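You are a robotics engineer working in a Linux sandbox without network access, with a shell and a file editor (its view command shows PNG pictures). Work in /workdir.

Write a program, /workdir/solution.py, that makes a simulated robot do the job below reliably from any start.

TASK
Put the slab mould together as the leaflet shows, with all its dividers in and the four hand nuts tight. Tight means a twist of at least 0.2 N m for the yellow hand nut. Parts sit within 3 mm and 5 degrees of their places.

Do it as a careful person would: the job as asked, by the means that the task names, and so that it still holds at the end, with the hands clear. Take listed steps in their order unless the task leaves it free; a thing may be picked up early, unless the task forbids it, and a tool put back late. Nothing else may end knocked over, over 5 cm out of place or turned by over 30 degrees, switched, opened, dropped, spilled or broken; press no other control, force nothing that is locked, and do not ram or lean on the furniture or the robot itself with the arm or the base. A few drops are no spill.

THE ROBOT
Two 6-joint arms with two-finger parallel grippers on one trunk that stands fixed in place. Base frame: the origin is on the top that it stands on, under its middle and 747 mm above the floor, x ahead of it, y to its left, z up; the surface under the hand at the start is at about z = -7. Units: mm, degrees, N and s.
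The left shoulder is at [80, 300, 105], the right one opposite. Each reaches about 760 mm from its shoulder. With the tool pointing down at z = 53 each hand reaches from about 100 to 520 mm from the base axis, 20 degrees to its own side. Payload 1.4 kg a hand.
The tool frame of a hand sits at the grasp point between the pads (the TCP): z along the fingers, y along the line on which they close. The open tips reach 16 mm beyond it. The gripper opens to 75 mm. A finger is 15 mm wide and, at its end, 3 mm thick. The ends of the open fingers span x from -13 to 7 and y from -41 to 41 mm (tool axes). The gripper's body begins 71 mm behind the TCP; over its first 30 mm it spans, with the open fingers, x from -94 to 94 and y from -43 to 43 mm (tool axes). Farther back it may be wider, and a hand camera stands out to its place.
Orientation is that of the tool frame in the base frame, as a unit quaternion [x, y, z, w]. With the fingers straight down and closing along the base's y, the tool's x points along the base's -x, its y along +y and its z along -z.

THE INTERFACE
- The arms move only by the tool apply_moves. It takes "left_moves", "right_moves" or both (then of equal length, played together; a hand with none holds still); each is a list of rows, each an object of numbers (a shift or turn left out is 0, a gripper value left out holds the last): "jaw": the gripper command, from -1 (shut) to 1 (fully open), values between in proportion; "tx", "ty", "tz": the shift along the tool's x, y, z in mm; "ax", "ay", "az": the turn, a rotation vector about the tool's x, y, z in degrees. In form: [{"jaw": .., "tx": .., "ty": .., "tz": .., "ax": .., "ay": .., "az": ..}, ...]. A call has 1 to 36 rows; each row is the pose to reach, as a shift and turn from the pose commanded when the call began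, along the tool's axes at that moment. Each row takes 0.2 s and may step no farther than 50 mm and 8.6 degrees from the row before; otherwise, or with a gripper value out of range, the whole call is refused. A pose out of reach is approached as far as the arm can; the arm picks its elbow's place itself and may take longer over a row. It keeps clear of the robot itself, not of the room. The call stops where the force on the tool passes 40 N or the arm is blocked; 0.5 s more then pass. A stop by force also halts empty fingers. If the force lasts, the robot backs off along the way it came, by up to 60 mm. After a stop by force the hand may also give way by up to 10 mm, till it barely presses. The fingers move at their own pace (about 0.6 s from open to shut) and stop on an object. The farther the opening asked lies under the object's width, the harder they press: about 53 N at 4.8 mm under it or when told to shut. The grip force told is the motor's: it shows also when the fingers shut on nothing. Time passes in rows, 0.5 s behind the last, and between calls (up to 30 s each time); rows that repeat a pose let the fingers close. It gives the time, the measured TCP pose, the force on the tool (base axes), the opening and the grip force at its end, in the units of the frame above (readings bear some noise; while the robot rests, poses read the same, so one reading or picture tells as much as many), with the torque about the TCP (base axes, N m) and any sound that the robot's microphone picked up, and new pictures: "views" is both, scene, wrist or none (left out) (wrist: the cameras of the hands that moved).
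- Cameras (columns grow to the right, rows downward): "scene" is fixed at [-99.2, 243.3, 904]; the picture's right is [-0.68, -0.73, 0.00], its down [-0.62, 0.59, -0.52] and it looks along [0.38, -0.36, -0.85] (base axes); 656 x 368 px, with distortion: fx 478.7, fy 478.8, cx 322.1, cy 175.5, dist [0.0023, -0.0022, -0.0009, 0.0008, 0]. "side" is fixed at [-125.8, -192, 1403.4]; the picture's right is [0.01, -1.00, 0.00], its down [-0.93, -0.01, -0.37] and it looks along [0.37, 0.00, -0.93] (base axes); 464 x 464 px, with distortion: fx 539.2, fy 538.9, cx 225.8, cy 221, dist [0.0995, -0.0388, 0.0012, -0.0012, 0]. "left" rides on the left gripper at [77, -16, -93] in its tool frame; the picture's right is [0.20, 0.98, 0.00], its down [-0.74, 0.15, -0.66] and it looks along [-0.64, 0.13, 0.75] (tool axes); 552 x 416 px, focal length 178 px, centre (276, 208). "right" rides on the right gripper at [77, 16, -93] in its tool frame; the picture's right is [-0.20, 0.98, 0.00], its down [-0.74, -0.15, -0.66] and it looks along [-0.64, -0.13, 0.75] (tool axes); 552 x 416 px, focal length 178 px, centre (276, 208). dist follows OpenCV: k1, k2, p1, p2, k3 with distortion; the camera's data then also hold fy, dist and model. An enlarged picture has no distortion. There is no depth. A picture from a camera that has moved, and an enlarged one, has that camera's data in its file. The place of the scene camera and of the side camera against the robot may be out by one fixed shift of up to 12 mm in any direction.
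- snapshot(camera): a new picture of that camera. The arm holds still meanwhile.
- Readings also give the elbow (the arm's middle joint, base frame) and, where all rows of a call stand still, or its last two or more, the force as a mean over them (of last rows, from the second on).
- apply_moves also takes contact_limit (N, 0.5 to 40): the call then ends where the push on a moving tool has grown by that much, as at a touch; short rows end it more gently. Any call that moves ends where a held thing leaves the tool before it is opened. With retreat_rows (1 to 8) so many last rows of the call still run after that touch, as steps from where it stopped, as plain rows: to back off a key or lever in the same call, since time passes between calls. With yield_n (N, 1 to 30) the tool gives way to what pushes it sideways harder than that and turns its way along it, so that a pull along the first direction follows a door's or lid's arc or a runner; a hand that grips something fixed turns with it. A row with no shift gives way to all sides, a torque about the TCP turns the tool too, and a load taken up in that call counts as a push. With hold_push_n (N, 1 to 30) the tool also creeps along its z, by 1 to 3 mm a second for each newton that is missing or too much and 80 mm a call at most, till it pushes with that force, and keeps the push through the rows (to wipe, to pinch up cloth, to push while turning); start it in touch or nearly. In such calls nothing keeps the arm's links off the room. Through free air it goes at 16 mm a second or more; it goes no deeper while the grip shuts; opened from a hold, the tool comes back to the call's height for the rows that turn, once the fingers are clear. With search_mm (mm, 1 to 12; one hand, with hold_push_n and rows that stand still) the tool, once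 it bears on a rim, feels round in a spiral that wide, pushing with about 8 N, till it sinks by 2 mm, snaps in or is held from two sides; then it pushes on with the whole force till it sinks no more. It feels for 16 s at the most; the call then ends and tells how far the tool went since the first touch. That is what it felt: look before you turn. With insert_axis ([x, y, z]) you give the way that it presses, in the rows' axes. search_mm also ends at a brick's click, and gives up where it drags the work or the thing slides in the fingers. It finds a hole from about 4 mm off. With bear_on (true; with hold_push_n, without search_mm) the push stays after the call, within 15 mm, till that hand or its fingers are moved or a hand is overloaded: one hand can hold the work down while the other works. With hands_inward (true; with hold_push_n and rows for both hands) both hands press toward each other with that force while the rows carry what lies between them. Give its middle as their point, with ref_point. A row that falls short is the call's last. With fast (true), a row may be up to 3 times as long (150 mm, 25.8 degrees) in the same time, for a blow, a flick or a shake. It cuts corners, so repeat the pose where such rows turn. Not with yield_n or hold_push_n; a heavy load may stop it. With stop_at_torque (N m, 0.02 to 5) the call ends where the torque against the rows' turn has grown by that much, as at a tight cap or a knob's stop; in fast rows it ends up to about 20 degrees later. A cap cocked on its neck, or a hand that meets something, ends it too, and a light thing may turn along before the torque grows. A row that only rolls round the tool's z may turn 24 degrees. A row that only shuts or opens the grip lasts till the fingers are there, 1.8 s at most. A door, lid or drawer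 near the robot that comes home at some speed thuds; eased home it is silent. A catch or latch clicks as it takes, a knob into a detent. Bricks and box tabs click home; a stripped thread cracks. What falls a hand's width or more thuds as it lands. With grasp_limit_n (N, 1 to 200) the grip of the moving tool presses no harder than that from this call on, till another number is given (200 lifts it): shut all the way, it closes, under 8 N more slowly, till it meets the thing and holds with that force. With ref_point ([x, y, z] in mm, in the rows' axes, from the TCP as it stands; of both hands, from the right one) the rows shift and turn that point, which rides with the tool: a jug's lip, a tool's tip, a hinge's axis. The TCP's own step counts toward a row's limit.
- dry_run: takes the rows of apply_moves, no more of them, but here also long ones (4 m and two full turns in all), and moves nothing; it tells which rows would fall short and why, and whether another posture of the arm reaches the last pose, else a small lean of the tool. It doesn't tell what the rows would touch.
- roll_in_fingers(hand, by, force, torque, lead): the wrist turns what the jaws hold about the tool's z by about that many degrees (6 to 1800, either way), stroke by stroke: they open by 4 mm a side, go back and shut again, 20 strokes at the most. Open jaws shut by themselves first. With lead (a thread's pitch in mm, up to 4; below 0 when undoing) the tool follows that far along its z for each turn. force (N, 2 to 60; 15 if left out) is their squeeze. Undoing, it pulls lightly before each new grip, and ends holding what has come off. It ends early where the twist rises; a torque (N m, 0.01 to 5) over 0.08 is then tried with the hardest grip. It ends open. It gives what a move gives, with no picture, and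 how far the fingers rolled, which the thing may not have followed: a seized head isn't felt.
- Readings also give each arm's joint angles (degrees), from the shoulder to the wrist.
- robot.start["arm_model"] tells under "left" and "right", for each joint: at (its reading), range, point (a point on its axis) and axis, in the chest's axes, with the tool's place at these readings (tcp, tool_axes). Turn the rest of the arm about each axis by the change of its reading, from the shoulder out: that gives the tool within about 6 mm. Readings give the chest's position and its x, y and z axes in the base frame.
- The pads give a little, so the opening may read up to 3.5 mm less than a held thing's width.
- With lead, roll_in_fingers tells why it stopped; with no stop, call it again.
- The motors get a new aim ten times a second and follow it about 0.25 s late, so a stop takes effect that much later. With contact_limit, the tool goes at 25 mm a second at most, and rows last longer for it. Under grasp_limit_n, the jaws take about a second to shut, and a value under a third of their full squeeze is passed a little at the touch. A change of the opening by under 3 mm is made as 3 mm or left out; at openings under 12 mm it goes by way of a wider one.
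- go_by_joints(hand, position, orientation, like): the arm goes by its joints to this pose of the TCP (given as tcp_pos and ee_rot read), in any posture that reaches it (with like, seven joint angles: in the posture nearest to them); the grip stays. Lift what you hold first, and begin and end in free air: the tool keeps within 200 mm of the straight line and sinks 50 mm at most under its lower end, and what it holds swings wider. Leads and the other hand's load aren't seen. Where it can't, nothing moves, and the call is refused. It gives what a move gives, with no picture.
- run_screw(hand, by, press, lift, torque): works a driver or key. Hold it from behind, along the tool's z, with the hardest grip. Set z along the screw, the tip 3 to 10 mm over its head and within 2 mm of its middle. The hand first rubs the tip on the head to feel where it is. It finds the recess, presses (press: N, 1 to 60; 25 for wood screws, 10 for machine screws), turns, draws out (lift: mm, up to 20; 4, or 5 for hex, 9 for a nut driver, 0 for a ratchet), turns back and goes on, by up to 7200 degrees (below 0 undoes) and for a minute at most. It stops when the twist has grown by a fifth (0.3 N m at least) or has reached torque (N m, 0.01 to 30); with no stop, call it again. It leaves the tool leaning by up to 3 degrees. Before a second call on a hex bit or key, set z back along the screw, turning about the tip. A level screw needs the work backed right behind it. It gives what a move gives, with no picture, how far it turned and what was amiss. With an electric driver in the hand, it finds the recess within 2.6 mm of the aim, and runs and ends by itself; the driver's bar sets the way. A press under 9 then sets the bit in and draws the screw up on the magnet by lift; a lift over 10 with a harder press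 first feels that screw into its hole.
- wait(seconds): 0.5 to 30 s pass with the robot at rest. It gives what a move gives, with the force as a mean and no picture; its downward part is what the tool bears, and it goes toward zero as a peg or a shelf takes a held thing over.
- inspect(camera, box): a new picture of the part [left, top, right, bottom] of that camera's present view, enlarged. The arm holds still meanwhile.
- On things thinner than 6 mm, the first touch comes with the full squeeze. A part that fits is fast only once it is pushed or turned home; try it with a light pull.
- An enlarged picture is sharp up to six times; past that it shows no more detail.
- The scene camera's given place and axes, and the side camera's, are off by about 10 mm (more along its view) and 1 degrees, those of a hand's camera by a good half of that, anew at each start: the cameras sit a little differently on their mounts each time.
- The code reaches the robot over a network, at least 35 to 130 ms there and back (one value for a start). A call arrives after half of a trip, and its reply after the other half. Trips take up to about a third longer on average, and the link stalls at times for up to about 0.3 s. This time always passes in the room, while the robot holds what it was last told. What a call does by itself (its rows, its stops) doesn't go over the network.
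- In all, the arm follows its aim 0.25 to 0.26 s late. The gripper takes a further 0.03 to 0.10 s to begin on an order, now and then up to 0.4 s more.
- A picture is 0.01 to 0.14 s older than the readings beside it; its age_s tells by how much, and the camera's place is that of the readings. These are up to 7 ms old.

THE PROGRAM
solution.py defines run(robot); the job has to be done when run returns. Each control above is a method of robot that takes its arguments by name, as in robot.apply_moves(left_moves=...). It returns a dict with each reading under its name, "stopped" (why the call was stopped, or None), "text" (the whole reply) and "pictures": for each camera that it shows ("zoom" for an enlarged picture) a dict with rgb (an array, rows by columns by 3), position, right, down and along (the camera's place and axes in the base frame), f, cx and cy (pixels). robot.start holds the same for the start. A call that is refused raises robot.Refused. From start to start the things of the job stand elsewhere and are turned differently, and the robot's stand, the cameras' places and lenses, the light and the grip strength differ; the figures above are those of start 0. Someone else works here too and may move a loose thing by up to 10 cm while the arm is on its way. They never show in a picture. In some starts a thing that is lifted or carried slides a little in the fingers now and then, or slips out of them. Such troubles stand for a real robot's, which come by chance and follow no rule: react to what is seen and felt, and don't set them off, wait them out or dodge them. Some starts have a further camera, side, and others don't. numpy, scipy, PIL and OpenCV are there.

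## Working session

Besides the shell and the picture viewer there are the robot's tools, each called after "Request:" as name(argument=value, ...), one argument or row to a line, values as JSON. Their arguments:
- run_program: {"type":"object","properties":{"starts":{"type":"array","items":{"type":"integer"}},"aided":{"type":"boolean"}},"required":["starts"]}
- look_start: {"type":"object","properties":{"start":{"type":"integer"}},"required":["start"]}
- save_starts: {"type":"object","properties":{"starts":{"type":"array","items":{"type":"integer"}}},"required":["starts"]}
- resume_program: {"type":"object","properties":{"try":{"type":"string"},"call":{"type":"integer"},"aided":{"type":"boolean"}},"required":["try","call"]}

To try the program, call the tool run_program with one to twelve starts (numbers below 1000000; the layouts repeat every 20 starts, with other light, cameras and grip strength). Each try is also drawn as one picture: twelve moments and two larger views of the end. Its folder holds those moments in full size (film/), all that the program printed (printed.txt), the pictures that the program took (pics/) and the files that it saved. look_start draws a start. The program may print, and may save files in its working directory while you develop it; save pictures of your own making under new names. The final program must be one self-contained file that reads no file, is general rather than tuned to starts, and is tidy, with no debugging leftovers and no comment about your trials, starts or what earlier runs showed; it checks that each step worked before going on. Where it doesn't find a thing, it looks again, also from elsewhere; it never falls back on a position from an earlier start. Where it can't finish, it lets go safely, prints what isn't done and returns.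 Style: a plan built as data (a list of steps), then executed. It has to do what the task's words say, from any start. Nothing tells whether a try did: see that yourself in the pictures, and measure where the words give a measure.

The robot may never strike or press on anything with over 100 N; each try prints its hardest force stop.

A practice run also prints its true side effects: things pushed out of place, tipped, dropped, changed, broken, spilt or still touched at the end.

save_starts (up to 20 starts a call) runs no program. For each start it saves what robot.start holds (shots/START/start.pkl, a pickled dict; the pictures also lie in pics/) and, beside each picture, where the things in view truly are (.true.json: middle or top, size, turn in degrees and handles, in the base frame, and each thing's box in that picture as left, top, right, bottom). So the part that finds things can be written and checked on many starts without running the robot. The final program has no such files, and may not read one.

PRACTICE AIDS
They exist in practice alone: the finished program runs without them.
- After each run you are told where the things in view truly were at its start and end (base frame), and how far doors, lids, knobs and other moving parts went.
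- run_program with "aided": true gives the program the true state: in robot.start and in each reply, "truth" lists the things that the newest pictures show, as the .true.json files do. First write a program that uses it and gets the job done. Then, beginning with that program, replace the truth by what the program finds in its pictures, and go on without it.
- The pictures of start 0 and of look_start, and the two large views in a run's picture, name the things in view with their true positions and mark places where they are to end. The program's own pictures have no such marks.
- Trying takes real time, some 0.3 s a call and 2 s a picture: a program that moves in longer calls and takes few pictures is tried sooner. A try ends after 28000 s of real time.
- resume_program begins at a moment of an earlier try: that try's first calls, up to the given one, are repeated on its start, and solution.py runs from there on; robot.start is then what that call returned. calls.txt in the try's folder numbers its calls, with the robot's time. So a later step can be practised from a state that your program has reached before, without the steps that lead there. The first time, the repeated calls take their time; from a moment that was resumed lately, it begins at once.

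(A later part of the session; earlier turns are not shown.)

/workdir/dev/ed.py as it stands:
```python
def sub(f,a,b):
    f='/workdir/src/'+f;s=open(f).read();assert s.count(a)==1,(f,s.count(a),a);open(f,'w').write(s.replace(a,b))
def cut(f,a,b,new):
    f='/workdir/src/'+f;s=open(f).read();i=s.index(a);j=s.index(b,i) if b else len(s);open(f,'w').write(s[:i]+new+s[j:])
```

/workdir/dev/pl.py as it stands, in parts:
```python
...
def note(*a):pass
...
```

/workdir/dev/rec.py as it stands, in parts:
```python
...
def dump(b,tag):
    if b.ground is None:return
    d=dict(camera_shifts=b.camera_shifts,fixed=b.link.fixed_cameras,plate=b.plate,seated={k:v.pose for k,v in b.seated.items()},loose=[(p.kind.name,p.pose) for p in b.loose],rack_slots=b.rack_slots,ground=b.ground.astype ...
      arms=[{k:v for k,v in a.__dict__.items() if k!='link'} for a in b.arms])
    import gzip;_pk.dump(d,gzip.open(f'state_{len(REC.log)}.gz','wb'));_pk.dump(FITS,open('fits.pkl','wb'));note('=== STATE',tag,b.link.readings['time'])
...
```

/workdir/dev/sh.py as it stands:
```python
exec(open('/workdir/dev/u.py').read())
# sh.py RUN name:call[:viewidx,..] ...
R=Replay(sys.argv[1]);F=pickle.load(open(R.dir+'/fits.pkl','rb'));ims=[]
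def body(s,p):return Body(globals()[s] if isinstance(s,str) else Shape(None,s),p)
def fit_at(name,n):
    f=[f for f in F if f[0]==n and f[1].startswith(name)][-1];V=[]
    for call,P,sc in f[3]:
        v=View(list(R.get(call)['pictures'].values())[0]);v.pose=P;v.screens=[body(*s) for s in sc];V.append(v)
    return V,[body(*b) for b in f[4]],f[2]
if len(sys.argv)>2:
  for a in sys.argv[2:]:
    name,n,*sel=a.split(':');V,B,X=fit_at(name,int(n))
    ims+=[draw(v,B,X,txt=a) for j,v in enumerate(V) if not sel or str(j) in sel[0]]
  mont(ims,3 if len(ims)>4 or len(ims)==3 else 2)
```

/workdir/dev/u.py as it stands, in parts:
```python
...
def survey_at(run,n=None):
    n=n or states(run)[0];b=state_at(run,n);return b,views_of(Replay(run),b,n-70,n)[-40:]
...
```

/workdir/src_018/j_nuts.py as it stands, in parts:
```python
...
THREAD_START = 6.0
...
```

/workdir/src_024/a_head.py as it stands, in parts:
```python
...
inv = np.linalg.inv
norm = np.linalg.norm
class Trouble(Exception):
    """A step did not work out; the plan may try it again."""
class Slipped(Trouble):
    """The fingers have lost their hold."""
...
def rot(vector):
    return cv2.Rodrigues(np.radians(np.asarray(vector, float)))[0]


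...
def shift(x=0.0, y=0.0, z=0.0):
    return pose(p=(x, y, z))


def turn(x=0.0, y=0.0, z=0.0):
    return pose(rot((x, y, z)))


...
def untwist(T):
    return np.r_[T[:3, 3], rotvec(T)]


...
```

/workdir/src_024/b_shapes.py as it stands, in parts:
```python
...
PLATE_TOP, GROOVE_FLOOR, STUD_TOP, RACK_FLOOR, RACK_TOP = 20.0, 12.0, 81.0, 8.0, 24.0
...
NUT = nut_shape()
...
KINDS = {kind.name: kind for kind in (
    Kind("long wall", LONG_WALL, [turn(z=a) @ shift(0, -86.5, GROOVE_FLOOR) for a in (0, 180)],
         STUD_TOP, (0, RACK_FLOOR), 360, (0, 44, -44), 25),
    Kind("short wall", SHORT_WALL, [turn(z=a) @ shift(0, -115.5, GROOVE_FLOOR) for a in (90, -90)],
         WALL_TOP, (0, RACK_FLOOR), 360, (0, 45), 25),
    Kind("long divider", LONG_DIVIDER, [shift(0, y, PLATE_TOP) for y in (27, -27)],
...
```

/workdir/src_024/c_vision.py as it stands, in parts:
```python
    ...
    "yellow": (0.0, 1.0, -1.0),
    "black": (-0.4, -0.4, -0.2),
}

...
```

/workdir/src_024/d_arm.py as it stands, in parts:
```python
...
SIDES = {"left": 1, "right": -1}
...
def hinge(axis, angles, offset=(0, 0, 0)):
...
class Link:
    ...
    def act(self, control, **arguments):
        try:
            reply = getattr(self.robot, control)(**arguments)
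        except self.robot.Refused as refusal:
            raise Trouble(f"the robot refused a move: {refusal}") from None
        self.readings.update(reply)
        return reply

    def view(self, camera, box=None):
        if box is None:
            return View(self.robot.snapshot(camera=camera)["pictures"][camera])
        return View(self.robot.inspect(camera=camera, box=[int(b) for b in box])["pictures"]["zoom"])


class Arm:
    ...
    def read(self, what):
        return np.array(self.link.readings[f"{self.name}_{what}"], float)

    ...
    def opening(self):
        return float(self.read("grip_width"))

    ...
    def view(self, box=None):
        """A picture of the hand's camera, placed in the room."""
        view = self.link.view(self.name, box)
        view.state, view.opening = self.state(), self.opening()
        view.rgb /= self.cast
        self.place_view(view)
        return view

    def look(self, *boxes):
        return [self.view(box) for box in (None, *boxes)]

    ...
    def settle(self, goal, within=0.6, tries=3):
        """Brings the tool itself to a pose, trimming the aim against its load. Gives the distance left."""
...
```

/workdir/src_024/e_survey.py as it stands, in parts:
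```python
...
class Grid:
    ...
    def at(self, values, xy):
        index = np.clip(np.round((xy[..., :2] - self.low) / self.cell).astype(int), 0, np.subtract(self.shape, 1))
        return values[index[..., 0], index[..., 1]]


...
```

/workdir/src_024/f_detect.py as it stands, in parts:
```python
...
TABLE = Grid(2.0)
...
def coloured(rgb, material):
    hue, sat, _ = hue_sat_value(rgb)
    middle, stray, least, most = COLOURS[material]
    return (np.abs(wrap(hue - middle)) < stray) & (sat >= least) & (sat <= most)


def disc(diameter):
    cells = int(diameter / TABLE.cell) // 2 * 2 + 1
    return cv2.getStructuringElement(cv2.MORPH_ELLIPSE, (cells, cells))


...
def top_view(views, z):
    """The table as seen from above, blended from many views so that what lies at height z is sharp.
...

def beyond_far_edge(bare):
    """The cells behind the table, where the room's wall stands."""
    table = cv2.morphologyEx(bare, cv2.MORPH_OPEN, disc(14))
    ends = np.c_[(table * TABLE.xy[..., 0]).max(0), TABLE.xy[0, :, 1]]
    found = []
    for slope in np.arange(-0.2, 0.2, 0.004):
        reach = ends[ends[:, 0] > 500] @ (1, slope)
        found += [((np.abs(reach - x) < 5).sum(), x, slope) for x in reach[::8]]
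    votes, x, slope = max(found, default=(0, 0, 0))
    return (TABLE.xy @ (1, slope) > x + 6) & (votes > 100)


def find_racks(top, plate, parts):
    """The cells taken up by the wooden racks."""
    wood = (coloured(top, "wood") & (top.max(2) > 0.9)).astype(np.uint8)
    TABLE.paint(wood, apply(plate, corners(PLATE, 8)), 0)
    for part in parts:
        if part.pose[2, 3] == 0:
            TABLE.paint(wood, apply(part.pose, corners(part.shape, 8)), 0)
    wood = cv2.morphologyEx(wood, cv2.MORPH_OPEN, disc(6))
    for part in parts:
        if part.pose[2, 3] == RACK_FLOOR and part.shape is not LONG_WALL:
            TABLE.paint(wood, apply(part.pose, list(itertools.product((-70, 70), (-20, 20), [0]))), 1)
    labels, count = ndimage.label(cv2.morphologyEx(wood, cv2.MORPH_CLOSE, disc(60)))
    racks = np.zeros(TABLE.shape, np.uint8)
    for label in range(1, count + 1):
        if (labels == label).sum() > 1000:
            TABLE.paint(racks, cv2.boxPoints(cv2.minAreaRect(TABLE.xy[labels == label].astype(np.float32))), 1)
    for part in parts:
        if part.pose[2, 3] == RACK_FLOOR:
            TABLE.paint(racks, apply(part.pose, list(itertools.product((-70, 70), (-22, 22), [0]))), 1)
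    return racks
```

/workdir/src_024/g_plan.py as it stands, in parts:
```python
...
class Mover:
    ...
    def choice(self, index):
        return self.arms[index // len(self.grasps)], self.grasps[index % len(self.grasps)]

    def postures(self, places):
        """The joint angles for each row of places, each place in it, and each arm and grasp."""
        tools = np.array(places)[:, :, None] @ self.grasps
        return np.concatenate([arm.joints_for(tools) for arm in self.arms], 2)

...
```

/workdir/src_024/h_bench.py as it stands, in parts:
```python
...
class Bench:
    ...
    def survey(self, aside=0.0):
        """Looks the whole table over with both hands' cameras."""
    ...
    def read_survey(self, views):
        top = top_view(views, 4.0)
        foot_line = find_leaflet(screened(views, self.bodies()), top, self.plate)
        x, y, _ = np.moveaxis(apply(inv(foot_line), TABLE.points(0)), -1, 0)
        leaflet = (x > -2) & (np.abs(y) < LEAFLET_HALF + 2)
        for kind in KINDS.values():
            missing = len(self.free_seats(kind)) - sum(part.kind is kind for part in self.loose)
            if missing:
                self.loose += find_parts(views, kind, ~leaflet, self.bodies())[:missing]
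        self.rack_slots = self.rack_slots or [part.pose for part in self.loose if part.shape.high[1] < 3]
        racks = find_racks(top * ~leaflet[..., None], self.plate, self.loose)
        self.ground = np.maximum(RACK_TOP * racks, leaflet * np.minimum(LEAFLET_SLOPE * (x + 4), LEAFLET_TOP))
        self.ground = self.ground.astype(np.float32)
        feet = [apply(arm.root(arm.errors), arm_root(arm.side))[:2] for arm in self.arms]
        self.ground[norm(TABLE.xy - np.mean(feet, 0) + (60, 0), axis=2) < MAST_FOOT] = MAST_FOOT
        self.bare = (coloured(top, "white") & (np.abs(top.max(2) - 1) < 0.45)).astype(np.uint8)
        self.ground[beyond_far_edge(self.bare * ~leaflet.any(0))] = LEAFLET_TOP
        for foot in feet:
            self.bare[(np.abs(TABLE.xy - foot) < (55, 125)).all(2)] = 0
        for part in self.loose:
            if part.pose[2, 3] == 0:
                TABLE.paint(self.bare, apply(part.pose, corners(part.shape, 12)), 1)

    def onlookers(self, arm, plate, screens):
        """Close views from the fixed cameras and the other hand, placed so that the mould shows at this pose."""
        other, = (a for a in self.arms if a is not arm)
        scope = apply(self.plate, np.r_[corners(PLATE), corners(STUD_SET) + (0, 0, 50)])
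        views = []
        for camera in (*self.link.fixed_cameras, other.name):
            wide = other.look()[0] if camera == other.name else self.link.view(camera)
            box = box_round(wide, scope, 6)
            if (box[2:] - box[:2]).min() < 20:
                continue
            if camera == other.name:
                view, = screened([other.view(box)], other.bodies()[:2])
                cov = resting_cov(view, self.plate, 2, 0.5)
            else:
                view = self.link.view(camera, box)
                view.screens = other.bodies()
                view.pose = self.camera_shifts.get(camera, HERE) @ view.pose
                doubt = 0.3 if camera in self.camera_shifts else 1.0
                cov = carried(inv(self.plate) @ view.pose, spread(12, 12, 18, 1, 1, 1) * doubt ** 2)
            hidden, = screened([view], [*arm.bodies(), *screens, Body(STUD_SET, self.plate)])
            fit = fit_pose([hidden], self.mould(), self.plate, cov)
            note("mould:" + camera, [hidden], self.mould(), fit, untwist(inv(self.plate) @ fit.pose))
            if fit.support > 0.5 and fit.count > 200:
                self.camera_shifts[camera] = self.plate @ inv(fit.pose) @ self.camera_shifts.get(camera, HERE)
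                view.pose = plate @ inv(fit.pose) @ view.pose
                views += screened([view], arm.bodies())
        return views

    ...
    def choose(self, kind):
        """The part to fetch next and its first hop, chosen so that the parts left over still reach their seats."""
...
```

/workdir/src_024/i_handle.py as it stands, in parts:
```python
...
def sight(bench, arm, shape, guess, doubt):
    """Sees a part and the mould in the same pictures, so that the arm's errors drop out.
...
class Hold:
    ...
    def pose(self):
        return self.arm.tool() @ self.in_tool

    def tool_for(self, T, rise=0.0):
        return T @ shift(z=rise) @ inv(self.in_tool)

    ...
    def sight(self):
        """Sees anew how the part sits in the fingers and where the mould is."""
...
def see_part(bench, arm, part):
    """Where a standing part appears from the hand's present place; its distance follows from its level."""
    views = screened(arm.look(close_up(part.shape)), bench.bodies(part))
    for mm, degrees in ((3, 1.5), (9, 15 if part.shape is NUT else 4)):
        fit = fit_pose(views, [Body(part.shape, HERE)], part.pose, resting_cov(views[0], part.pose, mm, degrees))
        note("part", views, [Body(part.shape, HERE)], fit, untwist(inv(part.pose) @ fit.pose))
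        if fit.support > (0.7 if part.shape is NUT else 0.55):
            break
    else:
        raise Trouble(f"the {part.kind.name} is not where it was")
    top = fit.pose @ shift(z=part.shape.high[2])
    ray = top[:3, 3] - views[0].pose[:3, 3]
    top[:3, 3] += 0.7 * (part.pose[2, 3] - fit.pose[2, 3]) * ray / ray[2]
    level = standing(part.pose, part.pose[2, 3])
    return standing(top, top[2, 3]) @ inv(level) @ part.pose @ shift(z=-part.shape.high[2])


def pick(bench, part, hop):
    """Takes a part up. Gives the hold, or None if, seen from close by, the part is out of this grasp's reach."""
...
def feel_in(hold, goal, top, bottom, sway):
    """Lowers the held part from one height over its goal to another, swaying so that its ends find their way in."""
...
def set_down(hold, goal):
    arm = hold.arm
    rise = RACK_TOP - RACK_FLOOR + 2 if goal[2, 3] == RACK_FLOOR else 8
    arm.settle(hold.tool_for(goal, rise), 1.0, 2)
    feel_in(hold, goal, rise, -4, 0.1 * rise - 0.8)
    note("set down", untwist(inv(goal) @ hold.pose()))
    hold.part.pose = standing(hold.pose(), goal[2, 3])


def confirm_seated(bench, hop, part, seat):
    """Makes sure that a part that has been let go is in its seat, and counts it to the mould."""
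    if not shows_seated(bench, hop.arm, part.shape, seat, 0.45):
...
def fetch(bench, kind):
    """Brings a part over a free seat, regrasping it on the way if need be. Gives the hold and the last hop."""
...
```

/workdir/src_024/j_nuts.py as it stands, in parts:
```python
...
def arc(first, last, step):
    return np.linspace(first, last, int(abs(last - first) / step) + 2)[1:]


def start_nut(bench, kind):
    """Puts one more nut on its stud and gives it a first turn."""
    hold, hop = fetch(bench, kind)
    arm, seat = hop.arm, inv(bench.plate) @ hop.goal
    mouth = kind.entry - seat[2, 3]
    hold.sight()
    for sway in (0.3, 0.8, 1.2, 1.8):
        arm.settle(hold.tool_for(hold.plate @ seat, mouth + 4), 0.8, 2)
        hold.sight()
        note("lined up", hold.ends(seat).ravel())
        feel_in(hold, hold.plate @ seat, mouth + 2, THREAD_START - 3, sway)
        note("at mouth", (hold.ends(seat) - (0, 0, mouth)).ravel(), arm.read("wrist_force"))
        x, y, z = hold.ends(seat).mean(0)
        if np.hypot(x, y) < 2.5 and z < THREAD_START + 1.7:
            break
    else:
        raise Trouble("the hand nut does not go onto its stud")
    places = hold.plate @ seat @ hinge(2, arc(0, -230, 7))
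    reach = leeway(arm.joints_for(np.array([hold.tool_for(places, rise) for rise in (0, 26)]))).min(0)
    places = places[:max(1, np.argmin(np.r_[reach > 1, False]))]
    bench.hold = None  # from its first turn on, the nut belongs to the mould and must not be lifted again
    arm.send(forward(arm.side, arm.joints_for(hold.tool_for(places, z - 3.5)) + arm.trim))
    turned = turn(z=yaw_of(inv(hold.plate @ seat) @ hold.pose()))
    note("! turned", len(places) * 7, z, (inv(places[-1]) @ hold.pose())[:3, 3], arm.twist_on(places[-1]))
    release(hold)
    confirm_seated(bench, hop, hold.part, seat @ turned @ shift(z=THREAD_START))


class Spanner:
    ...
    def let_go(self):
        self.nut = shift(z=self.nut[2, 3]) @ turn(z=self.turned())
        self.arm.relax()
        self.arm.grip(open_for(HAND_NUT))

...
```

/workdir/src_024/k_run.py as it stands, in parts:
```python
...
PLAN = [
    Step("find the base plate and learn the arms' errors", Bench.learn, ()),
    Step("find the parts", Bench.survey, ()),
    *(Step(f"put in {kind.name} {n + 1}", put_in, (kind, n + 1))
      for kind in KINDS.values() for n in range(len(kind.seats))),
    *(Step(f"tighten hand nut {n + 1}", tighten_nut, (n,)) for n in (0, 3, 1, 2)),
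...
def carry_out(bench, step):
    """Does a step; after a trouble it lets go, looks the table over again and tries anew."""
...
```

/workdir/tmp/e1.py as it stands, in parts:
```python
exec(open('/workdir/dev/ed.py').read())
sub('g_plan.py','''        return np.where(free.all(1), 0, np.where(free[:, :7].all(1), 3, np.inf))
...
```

```bash
cd /workdir && cat > /tmp/e.py <<'E'
exec(open('/workdir/dev/ed.py').read())
sub('d_arm.py','''    def look(self, *boxes):
        return''','''    def come_to_rest(self):
        for _ in range(4):
            before = self.read("tcp_pos")
            self.link.act("wait", seconds=0.5)
            if norm(self.read("tcp_pos") - before) < 0.25:
                break

    def look(self, *boxes):
        self.come_to_rest()
        return''')
sub('h_bench.py','wide = other.look()[0] if','wide = other.view() if')
sub('c_vision.py','''    "black": (-0.4, -0.4, -0.2),
''','')
cut('f_detect.py','def beyond_far_edge','def find_racks','''def beyond_sides(top, plate):
    """The cells beside the table: on each side, those past the longest straight step in brightness."""
    light = np.log(top.max(2) + 0.05)
    step = np.abs(np.roll(light, 2, 1) - np.roll(light, -2, 1))
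    x, y = np.arange(20, 600, 6), TABLE.xy[0, :, 1]
    slopes = np.arange(-0.2, 0.2, 0.004)
    steps = np.array([np.percentile(TABLE.at(step, np.stack(np.broadcast_arrays(x, y[:, None] + slope * x), -1)), 30, 1)
                      for slope in slopes])
    beyond = np.zeros(TABLE.shape, bool)
    for side in SIDES.values():
        i, j = np.unravel_index((steps * (side * (y - plate[1, 3]) > 300)).argmax(), steps.shape)
        note("edge", y[j] - plate[1, 3] + slopes[i] * plate[0, 3], slopes[i], steps[i, j], (steps * (side * (y - plate[1, 3]) > 300) * (np.abs(y - y[j]) > 60)).max())
        beyond |= side * (TABLE.xy @ (-slopes[i], 1) - y[j]) > 0
    return beyond


def beyond_far_edge(bare):
    """The cells behind the table, where the room's wall stands."""
    table = cv2.morphologyEx(bare, cv2.MORPH_OPEN, disc(14))
    ends = np.c_[(table * TABLE.xy[..., 0]).max(0), TABLE.xy[0, :, 1]]
    found = []
    for slope in np.arange(-0.2, 0.2, 0.004):
        reach = ends[ends[:, 0] > 500] @ (1, slope)
        found += [((np.abs(reach - x) < 5).sum(), x, slope) for x in reach[::8]]
    votes, x, slope = max(found, default=(0, 0, 0))
    return (TABLE.xy @ (1, slope) > x + 6) & (votes > 100)


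''')
sub('h_bench.py','''        self.bare = (coloured(top, "white") & (np.abs(top.max(2) - 1) < 0.45)).astype(np.uint8)
''','''        grey = coloured(top, "white") & (np.abs(top.max(2) - 1) < 0.45)
        self.bare = (grey & ~beyond_sides(top, self.plate)).astype(np.uint8)
''')
E
cat dev/ed.py; python3 /tmp/e.py; cat dev/pl.py; cat > /tmp/t.py <<'E'
exec(open('/workdir/dev/u.py').read())
for run in sorted(x.split('/')[-1] for x in glob.glob('/workdir/runs/02[14]_*')):
    try:b,V=survey_at(run)
    except Exception as e:print(run,'none');continue
    print(run);beyond_sides(top_view(V,4.),b.plate)
E
python3 /tmp/t.py | paste - - -
```

```text
def sub(f,a,b):
    f='/workdir/src/'+f;s=open(f).read();assert s.count(a)==1,(f,s.count(a),a);open(f,'w').write(s.replace(a,b))
def cut(f,a,b,new):
    f='/workdir/src/'+f;s=open(f).read();i=s.index(a);j=s.index(b,i) if b else len(s);open(f,'w').write(s[:i]+new+s[j:])
exec(open('/workdir/dev/u.py').read())
import os
def note(*a):pass
def first_state(run):return sorted(int(x.split('_')[-1][:-3]) for x in glob.glob(f'runs/{run}/state_*.gz'))[0]
def survey_of(run):
    if run<'012':
        R,S,arms,V=survey(run);b=Bench.__new__(Bench);b.arms=list(arms.values());b.plate=S['plate']
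    else:
        n=first_state(run);b=state(run,n);V=views_of(Replay(run),b,0,n)[-40:]
    b.seated={};b.rack_slots=[];b.tried=[];b.loose=[];return b,V
def bench_for(run):
    f=f'tmp/bench_{run}.pkl'
    if not os.path.exists(f):
        b,V=survey_of(run);b.read_survey(V)
        pickle.dump(([{k:v for k,v in a.__dict__.items() if k!='link'} for a in b.arms],b.plate,[(p.kind.name,p.pose) for p in b.loose],b.rack_slots,b.ground,b.bare),open(f,'wb'))
    b=Bench.__new__(Bench);b.seated={};b.tried=[];b.arms=[]
    A,b.plate,l,b.rack_slots,b.ground,b.bare=pickle.load(open(f,'rb'));b.loose=[Part(KINDS[n],p) for n,p in l]
    for x in A:a=Arm.__new__(Arm);a.__dict__.update(x);b.arms.append(a)
    return b
def desc(h):
    yaw,lean,pitch=Rotation.from_matrix(h.grasp[:3,:3]).as_euler('ZXY',degrees=True)
    return f"{h.arm.name[0]}{wrap(180-pitch):.0f}"+(f"@{norm(h.grasp[:2,3]):.0f}" if 9<norm(h.grasp[:2,3]) else '')+('' if h.seat is not None else f">({h.goal[0,3]:.0f},{h.goal[1,3]:.0f})")
def plan_all(b,quiet=False):
    o=[]
    for k in KINDS.values():
        while b.free_seats(k):
            try:p,hops=b.choose(k)
            except Trouble as e:
                p=[p for p in b.loose if p.kind is k][0];seat=b.free_seats(k)[0];o.append(f'FAIL:{k.name}{p.pose[:3,3].round()}')
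            else:
                seat=hops[-1].seat;sk=bool(np.abs(hops[0].start-p.pose).max()>1e-3)
                if not quiet or sk:o.append(sk*f'SKEW{rotvec(inv(p.pose)@hops[0].start).round()}'+''.join(map(desc,hops)))
            b.loose.remove(p);b.seated[k.name,seat]=Body(k.shape,k.seats[seat])
        if not quiet:o.append('|')
    return o
ALL='011_start0 018_start41 011_start2 018_start43 010_start4 010_start5 011_start6 018_start47 011_start8 018_start49 018_start50 018_start51 011_start12 018_start53 011_start14 010_start15 011_start16 011_start17 010_start18 018_start59'.split()
if __name__=='__main__':
  for run in (ALL[int(sys.argv[1])::2] if len(sys.argv[1])==1 else sys.argv[1:]):
    b=bench_for(run);t=time.time();print(run[4:],len(b.loose),'edge',TABLE.xy[(b.ground[:,750]<200).nonzero()[0].max(),0,0],*plan_all(b),round(time.time()-t),'s',flush=True)
021_start60	    edge 645.32 -0.03 0.48226008 0.15162003	    edge -646.68 -0.03 0.44504163 0.13553333
021_start61	    edge 646.99 0.0 0.4376905 0.42132342	    edge -646.46 0.01 0.5277298 0.42856938
021_start62	    edge 646.92 -0.01 0.5670987 0.16372775	    edge -645.08 -0.01 0.51015186 0.16593625
021_start63	    edge 647.22 -0.02 0.6014325 0.33739603	    edge -645.4 -0.0 0.5270867 0.31798512
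021_start64	    edge 646.19 0.03 0.50926083 0.084504865	    edge -646.94 0.04 0.5121921 0.071646675
021_start65	    edge 648.81 -0.04 0.41280282 0.1643168	    edge -638.39 -0.02 0.17573598 0.09096372
021_start66	    edge 652.27 -0.13 0.5186182 0.054885197	    edge -651.53 -0.12 0.49983463 0.2490965
021_start68	    edge 647.69 0.03 0.514538 0.22717033	    edge -645.08 0.04 0.40798244 0.23323232
021_start72	    edge 653.82 0.12 0.42687073 0.07239515	    edge -650.79 0.12 0.44999754 0.068106845
021_start73	    edge 648.69 -0.07 0.55009866 0.28275692	    edge -645.12 -0.06 0.5518302 0.278776
021_start76 none	021_start78	    edge 669.92 0.02 0.7955611 0.023424683
    edge -1171.98 -0.02 0.79421246 0.49393684	024_start80	    edge 647.72 0.0 0.48443407 0.09679019
    edge -647.16 0.0 0.3515712 0.099332504	024_start83	    edge 646.69 0.01 0.59830344 0.3791693
    edge -645.31 0.01 0.5175605 0.3804286	024_start84	    edge 645.85 0.03 0.5734336 0.080725916
    edge -647.43 0.04 0.48199517 0.0713411	024_start88	    edge 648.19 0.03 0.49969393 0.16598842
    edge -645.74 0.04 0.41237247 0.17425565	024_start89	    edge 648.56 0.01 0.61039245 0.28494453
    edge -646.7 0.02 0.5149297 0.2970013	024_start91	    edge 645.9 0.01 0.54303914 0.40999976
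    edge -648.1 0.01 0.5369115 0.40238804	024_start93	    edge 646.45 -0.04 0.5394029 0.39023566
    edge -646.25 -0.03 0.516247 0.38687173	024_start94	    edge 647.99 0.08 0.6151333 0.32875583
    edge -648.01 0.08 0.49377203 0.3380082	024_start95	    edge 648.17 0.0 0.49883026 0.09877525
    edge -647.18 0.01 0.5032246 0.12922883	024_start96	    edge 647.13 0.02 0.53924954 0.25588363
    edge -646.17 0.03 0.46872786 0.25421375	024_start97	    edge 651.35 0.11 0.5128277 0.06758348
    edge -647.98 0.12 0.47536996 0.06772274	024_start98	    edge 666.0 0.0 0.8552123 0.025536211
    edge -1168.0 0.0 0.84938 0.5145477		
```

```bash
cd /workdir && cat > /tmp/e.py <<'E'
exec(open('/workdir/dev/ed.py').read())
cut('f_detect.py','def beyond_sides','def beyond_far_edge','''def beyond_sides(top, plate):
    """The cells beside the table: on each side, those past the clearest long, straight step in brightness."""
    step = np.abs(cv2.filter2D(np.log(top.max(2) + 0.05), -1, np.float32([[1, 0, 0, 0, -1]])))
    x, y = np.meshgrid(np.arange(20, 600, 6), TABLE.xy[0, :, 1])
    slopes = np.arange(-0.2, 0.2, 0.004)
    steps = np.array([np.percentile(TABLE.at(step, np.dstack([x, y + slope * x])), 30, 1) for slope in slopes])
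    beyond = np.zeros(TABLE.shape, bool)
    for side in SIDES.values():
        i, j = np.unravel_index((steps * (side * (y[:, 0] - plate[1, 3]) > 300)).argmax(), steps.shape)
        note("edge", y[j, 0] - plate[1, 3] + slopes[i] * plate[0, 3], slopes[i], steps[i, j], (steps * (side * (y[:, 0] - plate[1, 3]) > 300) * (np.abs(y[:, 0] - y[j, 0]) > 60)).max())
        beyond |= side * (TABLE.xy @ (-slopes[i], 1) - y[j, 0]) > -10
    return beyond


''')
E
python3 /tmp/e.py; python3 /tmp/t.py | grep -v none| paste - - - | cut -c1-130;  sed -i '/note("edge"/d' src/f_detect.py
```

```text
021_start60	    edge 645.32 -0.03 0.48226008 0.0677257	    edge -646.68 -0.03 0.44504163 0.044045784
021_start61	    edge 646.99 0.0 0.4376905 0.047260676	    edge -646.46 0.01 0.5277298 0.104364105
021_start62	    edge 646.92 -0.01 0.5670987 0.045879547	    edge -645.08 -0.01 0.51015186 0.10284161
021_start63	    edge 647.22 -0.02 0.6014325 0.03393472	    edge -645.4 -0.0 0.5270867 0.15964286
021_start64	    edge 646.19 0.03 0.50926083 0.084504865	    edge -646.94 0.04 0.5121921 0.071646675
021_start65	    edge 648.81 -0.04 0.41280282 0.03626247	    edge -391.55 -0.15 0.09096372 0.04855395
021_start66	    edge 652.27 -0.13 0.5186182 0.047449216	    edge -651.53 -0.12 0.49983463 0.2490965
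021_start68	    edge 647.69 0.03 0.514538 0.04230327	    edge -645.08 0.04 0.40798244 0.067917146
021_start72	    edge 653.82 0.12 0.42687073 0.037225503	    edge -650.79 0.12 0.44999754 0.055701233
021_start73	    edge 648.69 -0.07 0.55009866 0.0671461	    edge -645.12 -0.06 0.5518302 0.23368827
021_start78	    edge 641.85 -0.04 0.63048625 0.023424683	    edge -646.15 -0.04 0.49393684 0.09495618
024_start80	    edge 647.72 0.0 0.48443407 0.050960734	    edge -647.16 0.0 0.3515712 0.038060583
024_start83	    edge 646.69 0.01 0.59830344 0.033791672	    edge -645.31 0.01 0.5175605 0.21364069
024_start84	    edge 645.85 0.03 0.5734336 0.080725916	    edge -647.43 0.04 0.48199517 0.0713411
024_start88	    edge 648.19 0.03 0.49969393 0.054706786	    edge -645.74 0.04 0.41237247 0.08033526
024_start89	    edge 648.56 0.01 0.61039245 0.044709776	    edge -646.7 0.02 0.5149297 0.14188914
024_start91	    edge 645.9 0.01 0.54303914 0.032797117	    edge -648.1 0.01 0.5369115 0.09513661
024_start93	    edge 646.45 -0.04 0.5394029 0.048982233	    edge -646.25 -0.03 0.516247 0.22083926
024_start94	    edge 647.99 0.08 0.6151333 0.055272292	    edge -648.01 0.08 0.49377203 0.10959334
024_start95	    edge 648.17 0.0 0.49883026 0.044834867	    edge -647.18 0.01 0.5032246 0.12922883
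024_start96	    edge 647.13 0.02 0.53924954 0.052075632	    edge -646.17 0.03 0.46872786 0.12643908
024_start97	    edge 651.35 0.11 0.5128277 0.06082347	    edge -647.98 0.12 0.47536996 0.042896148
024_start98	    edge 640.92 -0.05 0.5275243 0.025536211	    edge -647.14 -0.04 0.5145477 0.08091887
```

```bash
cd /workdir && cat > /tmp/e.py <<'E'
exec(open('/workdir/dev/ed.py').read())
sub('f_detect.py','''        beyond |= side * (TABLE.xy @ (-slopes[i], 1) - y[j, 0]) > -10
''','''        if steps[i, j] > 0.14:
            beyond |= side * (TABLE.xy @ (-slopes[i], 1) - y[j, 0]) > -10
''')
cut('j_nuts.py','def start_nut','    places = hold.plate @ seat @ hinge(2, arc(0','''def find_stud(hold, seat):
    """Lowers the held nut where its stud is seen, and then round that spot, till it sinks onto the stud."""
    arm, mouth = hold.arm, STUD_TOP - seat[2, 3]
    hold.sight()
    for radius, count in ((0, 1), (0, 1), (1.8, 6), (3.4, 12)):
        arm.settle(hold.tool_for(hold.plate @ seat, mouth + 4), 0.8, 2)
        hold.sight()
        note("lined up", hold.ends(seat).ravel())
        for angle in np.arange(count) * 360 / count:
            spot = hold.plate @ seat @ shift(*radius * rot((0, 0, angle))[:, 0])
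            if radius:
                arm.settle(hold.tool_for(spot, mouth + 4), 0.8, 1)
            feel_in(hold, spot, mouth + 2, THREAD_START - 3, 0.5)
            note("at mouth", (hold.ends(seat) - (0, 0, mouth)).ravel(), arm.read("wrist_force"))
            x, y, z = hold.ends(seat).mean(0)
            if np.hypot(x, y) < 5 and z < THREAD_START + 1.7:
                hold.plate = hold.plate @ seat @ shift(0.5 * x, 0.5 * y) @ inv(seat)
                return z
    raise Trouble("the hand nut does not go onto its stud")


def start_nut(bench, kind):
    """Puts one more nut on its stud and gives it a first turn."""
    hold, hop = fetch(bench, kind)
    arm, seat = hop.arm, inv(bench.plate) @ hop.goal
    z = find_stud(hold, seat)
''')
sub('i_handle.py','''    feel_in(hold, goal, rise, -4, 0.1 * rise - 0.8)
    note("set down", untwist(inv(goal) @ hold.pose()))
''','''    feel_in(hold, goal, rise, -4, 0.1 * rise - 0.8)
    note("set down", untwist(inv(goal) @ hold.pose()))
    if hold.pose()[2, 3] < goal[2, 3] - 0.8:
        feel_in(hold, goal, -4, -12, 0)
        if hold.pose()[2, 3] < goal[2, 3] - 6:
            raise Trouble(f"nothing bears the {hold.part.kind.name} where it was to be put down")
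''')
E
python3 /tmp/e.py; bash dev/ctx.sh 024_start98 TROUBLE 75 1 | grep -v "sight\|held"
```

```text
== 024_start98 TROUBLE
749 end [-0.15 -0.29 -0.44 -0.14 -0.17 0.91]
760 left [ 0.09 -0.27 -0.35 0.09 -0.34 -0.3 ]
760 === STATE put in short divider 4 747.5
760 hop clamp bar left [ 70. -0. 19.15 23.49 -0. 178.46] 1 [414.75 245.88 60. ]
763 part sup 0.98 n 308 [-3.24 1.48 1.73 0.03 0.04 -0.05]
768 gripped 20.9 [-1.01 -0. 1.77 0. -0.07 -0. ]
788 lined up [-0.49 1.19 25.29 -0.48 3.12 24.38]
797 at mouth [ 0.6 0.29 -7.03 0.6 0.64 -7.27] [3.6 0.9 0.3]
798 down [ 2.01 -0.11 2.36 2.01 -1.41 2.07] [ 2. 0.1 -0.3]
799 down [ 0.1 0.19 0.22 0.1 -0.37 0.19] [-0.6 -0.7 -0.3]
800 down [ 0.11 0.01 0.21 0.11 -0.06 0.03] [-1.7 -0.2 1.5]
808 end [-0.79 0.01 1.18 -0.79 0.3 0.82]
819 left [-0.82 -0.17 1.17 -0.82 0.1 0.7 ]
819 === STATE put in clamp bar 1 796.1
819 hop clamp bar right [-70. 0. 19.61 0. -30. 0. ] 0 [242.09 254.16 60. ]
823 part sup 0.00 n 1 [ 2.3 -1.19 2.07 -0.13 -0.46 -0.41]
823 part sup 0.86 n 204 [-0.11 43.75 0.49 -0.15 -0.04 0.21]
826 part sup 0.75 n 236 [-0.54 -0.86 0.95 -0.08 -0.14 -0.19]
830 gripped 20.9 [ 0.57 0. 0.61 0. -0.25 -0. ]
850 lined up [-6.12 2.68 22.92 -6.11 1.27 25.33]
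859 at mouth [-6.33 -0.95 1.56 -6.32 -1.24 -0.23] [-0.5 -2.2 -0.5]
869 lined up [-4.96 4.46 24.98 -4.95 2.15 25.02]
878 at mouth [ 1.72 0.16 -10.33 1.92 0.27 0.61] [ 0. -0.9 0. ]
888 lined up [-4.81 1.59 25.18 -4.81 0.86 26.39]
897 at mouth [-7.67 0.37 -0.41 -7.66 -0.5 0.03] [-3.6 -7.7 -2.5]
907 lined up [ 0.67 1.72 26.17 0.67 1.69 26.4 ]
916 at mouth [ 0.3 0.47 -0.08 0.3 0.71 0.14] [-0.6 0.2 -0.1]
926 lined up [ 0.79 2.18 28.17 0.8 0.86 27.2 ]
935 at mouth [ 0.6 -0.18 -1.53 0.6 -0.52 0.21] [-0.6 0.3 -0.4]
944 lined up [ 0.64 -0.36 25.64 0.64 0.07 25.37]
953 at mouth [-1.03 -0.25 -2.68 -1.01 0.06 0.25] [ 0.4 -0.6 -0.5]
963 lined up [-1.01 -1.99 23.59 -1.01 -1.2 24.23]
972 at mouth [ 0.25 -0.42 -0.39 0.25 0.19 0.19] [-0.2 0.3 0.5]
972 ! TROUBLE 918.3 the clamp bar does not go into its seat
977 set down [ 1.57 -1.31 0.51 -0.2 -0.42 -0.17]
```

```bash
cd /workdir && awk '$1>=819 && $1<=975' runs/024_start98/notes.txt | grep "held\| mould s" | cut -c1-200 | sed 's/ sd \[[^]]*\]//; s/  */ /g'; python3 dev/sh.py 024_start98 sight:850:01 sight:916:01234 ; python3 -c "
import cv2;i=cv2.imread('/workdir/tmp/a.png');cv2.imwrite('/workdir/tmp/a.png',cv2.resize(i,None,fx=.8,fy=.8,interpolation=cv2.INTER_AREA))"
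```

```text
834 mould sup 0.85 n 1488 [ 0.23 0.6 -0.2 0.01 0.16 0.16]
840 held 0.57 [-0.52 -0.48 -0.03 -0.16 0.07 -0.17]
844 mould sup 0.85 n 1410 [-0.27 -0.77 -0.19 0.05 0.18 -0.01]
850 held 0.59 [-6.85 -0.85 -0.6 -0.22 0.33 -0.33]
853 mould sup 0.84 n 1424 [ 0.76 1.97 -0.64 0.03 0.22 0.23]
859 held 0.62 [-12.85 -0.64 -0.86 -0.23 0.71 -0.17]
863 mould sup 0.88 n 1443 [-0.26 -0.93 -0.14 0.01 0.12 -0.01]
869 held 0.68 [-18.3 -0.5 -0.61 -0.24 0.61 -0.1 ]
872 mould sup 0.88 n 1353 [-0.09 -0.3 -0.62 0.02 0.17 0.03]
878 held 0.63 [-16.16 -0.35 -2.21 -0.22 2.92 -0.06]
882 mould sup 0.88 n 1477 [-0.13 -0.23 0.03 0.1 0.15 0.01]
888 held 0.67 [-21.59 -0.44 -2.23 -0.24 3. -0.07]
891 mould sup 0.86 n 1390 [ 0.53 1.21 -0.33 -0.08 0.12 0.11]
897 held 0.7 [-27.81 0. -1.77 -0.24 3.55 0.15]
901 mould sup 0.88 n 1488 [-0.25 -1.21 -0.04 0.01 -0.05 -0.12]
907 held 0.66 [-27.29 -0.09 -1.89 -0.23 3.61 0.11]
910 mould sup 0.88 n 1444 [ 0.13 0.03 -0.28 0.07 0.08 0.07]
916 held 0.67 [-27.39 -0.08 -2.39 -0.23 4.45 0.11]
920 mould sup 0.88 n 1516 [0.1 0.23 0.05 0.04 0.14 0.1 ]
926 held 0.67 [-27.42 -0.01 -2.32 -0.26 4.4 0.16]
929 mould sup 0.86 n 1496 [-0.16 -0.27 -0.34 0.07 0.09 -0.09]
935 held 0.66 [-27.74 -0.03 -2.79 -0.22 5.25 0.15]
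938 mould sup 0.86 n 1525 [-0. -0.44 0.52 0.03 0.04 0.06]
944 held 0.64 [-27.7 0.03 -2.73 -0.22 5.22 0.18]
947 mould sup 0.86 n 1513 [-0.96 -1.27 -0.45 0.12 0.14 -0.18]
953 held 0.67 [-27.89 -0.08 -3.37 -0.21 6.19 0.14]
957 mould sup 0.84 n 1521 [ 0.83 1.15 0.84 -0.01 -0.01 0.17]
963 held 0.64 [-27.87 0.02 -3.34 -0.21 6.17 0.18]
966 mould sup 0.85 n 1531 [ 0. -0.3 -0.04 -0.05 0.01 -0.02]
972 held 0.65 [-28.09 -0.04 -3.86 -0.21 7.04 0.14]
```

View /workdir/tmp/a.png

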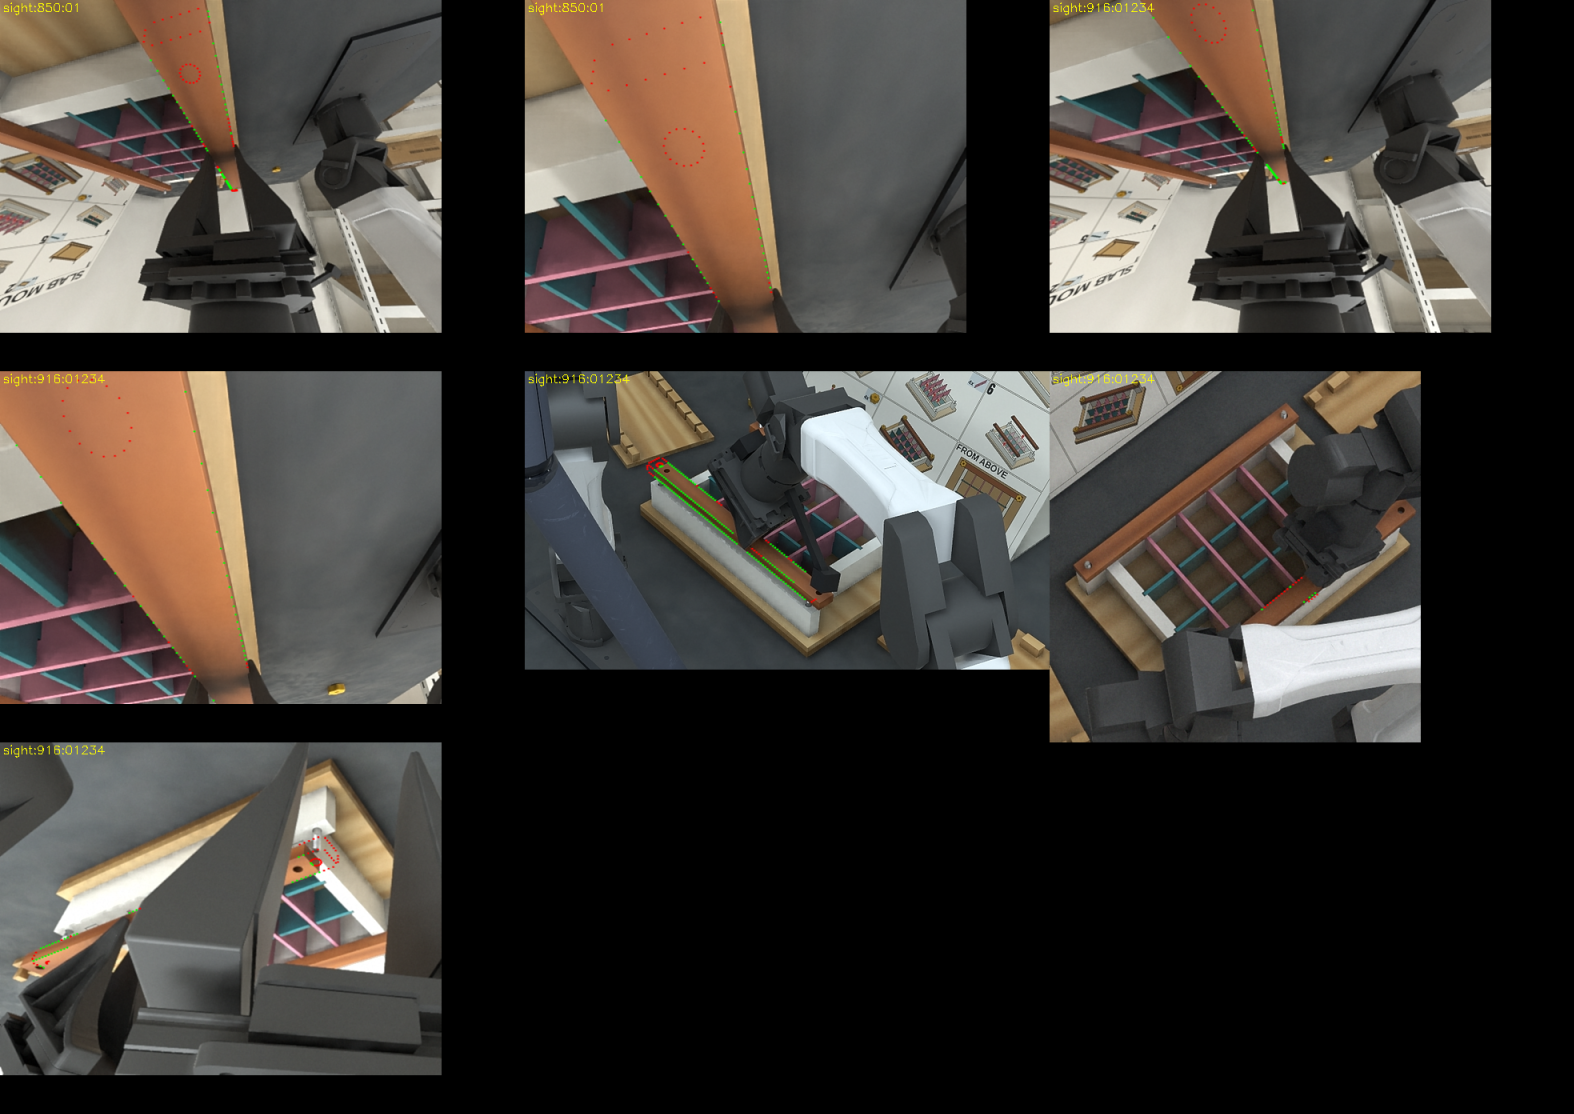

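```bash
cd /workdir && cat > /tmp/e.py <<'E'
exec(open('/workdir/dev/ed.py').read())
sub('i_handle.py','''        if fit.support > (0.7 if part.shape is NUT else 0.55):
            break
''','''        if fit.support > 0.7 if part.shape is NUT else fit.support > 0.55 and norm((fit.pose - part.pose)[:3, 3]) < 14:
            break
''')
E
python3 /tmp/e.py; grep -h " part sup" runs/02[14]*/notes.txt | sed 's/[][]/ /g' | awk '{d=sqrt($7*$7+$8*$8+$9*$9); if (d>7) print $4,$6,d}' | tr '\n' ';'; cat dev/rec.py dev/m2.py dev/build.py
```

```text
0.00 0 13.6513;0.00 0 12.8411;0.00 1 9.40078;0.86 204 9.16264;
# ======== DEV ONLY ========
import pickle as _pk, time as _time, traceback as _tb
np.set_printoptions(suppress=True,precision=2,linewidth=170)
class Rec:
    def __init__(s,robot):
        s.robot=robot;s.start=robot.start;s.Refused=robot.Refused;s.log=[];s.t0=_time.time()
        s.first=s.strip(robot.start)
    def strip(s,r):
        o=dict(r)
        if r.get('pictures'):o['pictures']={c:{k:v for k,v in p.items() if k!='rgb'} for c,p in r['pictures'].items()}
        return o
    def __getattr__(s,name):
        def f(**k):
            try:r=getattr(s.robot,name)(**k)
            except s.robot.Refused as e:
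                s.log.append((name,k,{'refused':str(e)}));print('#',len(s.log),'REFUSED',e);raise
            s.log.append((name,k,s.strip(r)))
            if name not in('snapshot','inspect'):
                ex=[l for l in r['text'].split('\n') if not l.startswith(('left_','right_','chest','time','truth','head')) and 'joints allow' not in l]
                if ex:note('#',r.get('time'),ex)
            return r
        return f
    def save(s):
        _pk.dump((s.first,s.log),open('log.pkl','wb'));_pk.dump(FITS,open('fits.pkl','wb'));print('real s',round(_time.time()-s.t0),'cpu',round(_time.process_time()),'calls',len(s.log))
def run(robot):
    global REC
    REC=Rec(robot)
    try: dev_main(REC)
    except Exception: print(_tb.format_exc()[-330:]);LOGF.write('0 trace '+_tb.format_exc().replace('\n',' | ')+'\n');LOGF.flush()
    finally: REC.save()
_View_init=View.__init__
def _vi(s,p):_View_init(s,p);s.call=len(REC.log)-1
View.__init__=_vi
def _shape(sh):
    for k in ('PLATE','STUD_SET','LONG_WALL','SHORT_WALL','LONG_DIVIDER','SHORT_DIVIDER','CLAMP_BAR','NUT'):
        if globals()[k] is sh:return k
    return sh.boxes
def note(*a):
    o=[];imgs=B=None
    for x in a:
        if isinstance(x,Fit):o.append(f'sup {x.support:.2f} n {x.count}'+(f' sd {np.sqrt(np.diag(x.cov))}' if not a[0].startswith('mould') else ''));FITS.append((len(REC.log),a[0],x.pose,imgs,B))
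        elif isinstance(x,list) and x and isinstance(x[0],View):imgs=[(v.call,v.pose,[(_shape(s.shape),s.pose) for s in v.screens]) for v in x]
        elif isinstance(x,list) and x and isinstance(x[0],Body):B=[(_shape(s.shape),s.pose) for s in x]
        else:o.append(str(np.round(x,2)) if isinstance(x,(float,np.ndarray)) else str(x))
    LOGF.write(' '.join([str(len(REC.log)),*o]).replace('\n','')+'\n');LOGF.flush()
LOGF=open('notes.txt','w')
FITS=[]
def dump(b,tag):
    if b.ground is None:return
    d=dict(camera_shifts=b.camera_shifts,fixed=b.link.fixed_cameras,plate=b.plate,seated={k:v.pose for k,v in b.seated.items()},loose=[(p.kind.name,p.pose) for p in b.loose],rack_slots=b.rack_slots,ground=b.ground.astype(np.float16),bare=b.bare,
      arms=[{k:v for k,v in a.__dict__.items() if k!='link'} for a in b.arms])
    import gzip;_pk.dump(d,gzip.open(f'state_{len(REC.log)}.gz','wb'));_pk.dump(FITS,open('fits.pkl','wb'));note('=== STATE',tag,b.link.readings['time'])
def restore(robot,path):
    import gzip;d=_pk.load(gzip.open(path));b=Bench.__new__(Bench);b.link=Link.__new__(Link);b.link.robot=robot;b.link.readings=dict(robot.start);b.link.fixed_cameras=d.get('fixed',['scene']);b.arms=[]
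    b.link.act('wait',seconds=.5)
    for x in d['arms']:a=Arm.__new__(Arm);a.__dict__.update(x);a.link=b.link;a.cast=x['cast'] if 'cast' in x else np.median(x['greys'],0);b.arms.append(a)
    b.plate=d['plate'];b.seated={k:Body(KINDS[k[0]].shape,v) for k,v in d['seated'].items()};b.loose=[Part(KINDS[n],p) for n,p in d['loose']]
    b.rack_slots=d['rack_slots'];b.ground=d['ground'].astype(np.float32);b.bare=d['bare'];b.tried=[];b.camera_shifts=d.get('camera_shifts',{});b.hold=None;return b
def dev_main(robot):
    if 'STATE' not in globals():return real_run(robot)
    b=restore(robot,STATE)
    for step in PLAN[2+len(b.seated):]:
        if not carry_out(b,step):break
import sys,glob
s=''.join(open(f).read() for f in sorted(glob.glob('/workdir/src/[a-y]_*.py')))
if len(sys.argv)>1:
    s=s.replace('\ndef run(robot):','\ndef real_run(robot):')+open('/workdir/dev/rec.py').read()+''.join(open(a).read() if a.endswith('.py') else a+'\n' for a in sys.argv[1:])
compile(s,'solution.py','exec');open('/workdir/solution.py','w').write(s);print(len(s.split('\n')),'lines')
```

```bash
cd /workdir && grep -h " part sup" runs/02[14]*/notes.txt | sed 's/ sd \[[^]]*\]//; s/[][]/ /g' | awk '{d=sqrt($7*$7+$8*$8+$9*$9); if (d>6.5) print $4,$6,d}' | tr '\n' ';'
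cat > dev/m4.py <<'E'
RNG=None
def drop_on_way(hold,goal,share=None):
    """Carries the part a random share of its way and opens the fingers there."""
    arm=hold.arm;real=arm.follow
    def cut_short(postures,**k):
        n=max(2,int(len(postures)*(share or RNG.uniform(.12,.92))));real(postures[:n]);arm.jaw=arm.opening()+12
        try:real(postures[n:n+2])
        except Trouble:pass
        note('! dropped',hold.part.kind.name,hold.pose()[:3,3]);raise Slipped('dropped on purpose')
    arm.follow=cut_short
    try:real_carry(hold,goal)
    finally:del arm.follow
real_carry=carry
def seed(robot):
    global RNG
    RNG=np.random.default_rng(int(abs(sum(robot.start['left_tcp_pos'])*10+robot.start['right_tcp_pos'][0]*1000)))
def dev_main(robot):
    seed(robot);b=Bench(robot);k=RNG.choice([0,1,2,3,4,4,4,4])
    for step in PLAN[:2+k]:
        if not carry_out(b,step):return
    names=['long wall' if k<2 else 'short wall']*int(k<4)+['long divider','short divider','clamp bar','hand nut','hand nut']
    for name in names:
        try:
            part,(hop,*_)=b.choose(KINDS[name]);hold=pick(b,part,hop);b.loose.remove(part);drop_on_way(hold,hop.goal)
        except Trouble as t:
            note('!',t);b.hold=None;let_go(b)
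        if name in('long divider',):b.survey();dump(b,'first')
    b.survey();dump(b,'second')
E
python3 dev/build.py dev/m4.py
```

```text
1.00 204 7.65083;0.90 262 8.21808;0.94 194 7.54989;0.95 193 11.008;0.11 11 14.6479;0.00 1 7.57541;0.92 271 6.55572;0.01 3 7.10444;0.98 199 6.52102;0.22 62 6.5491;0.86 204 43.7529;0.98 202 6.56309;2353 lines
```

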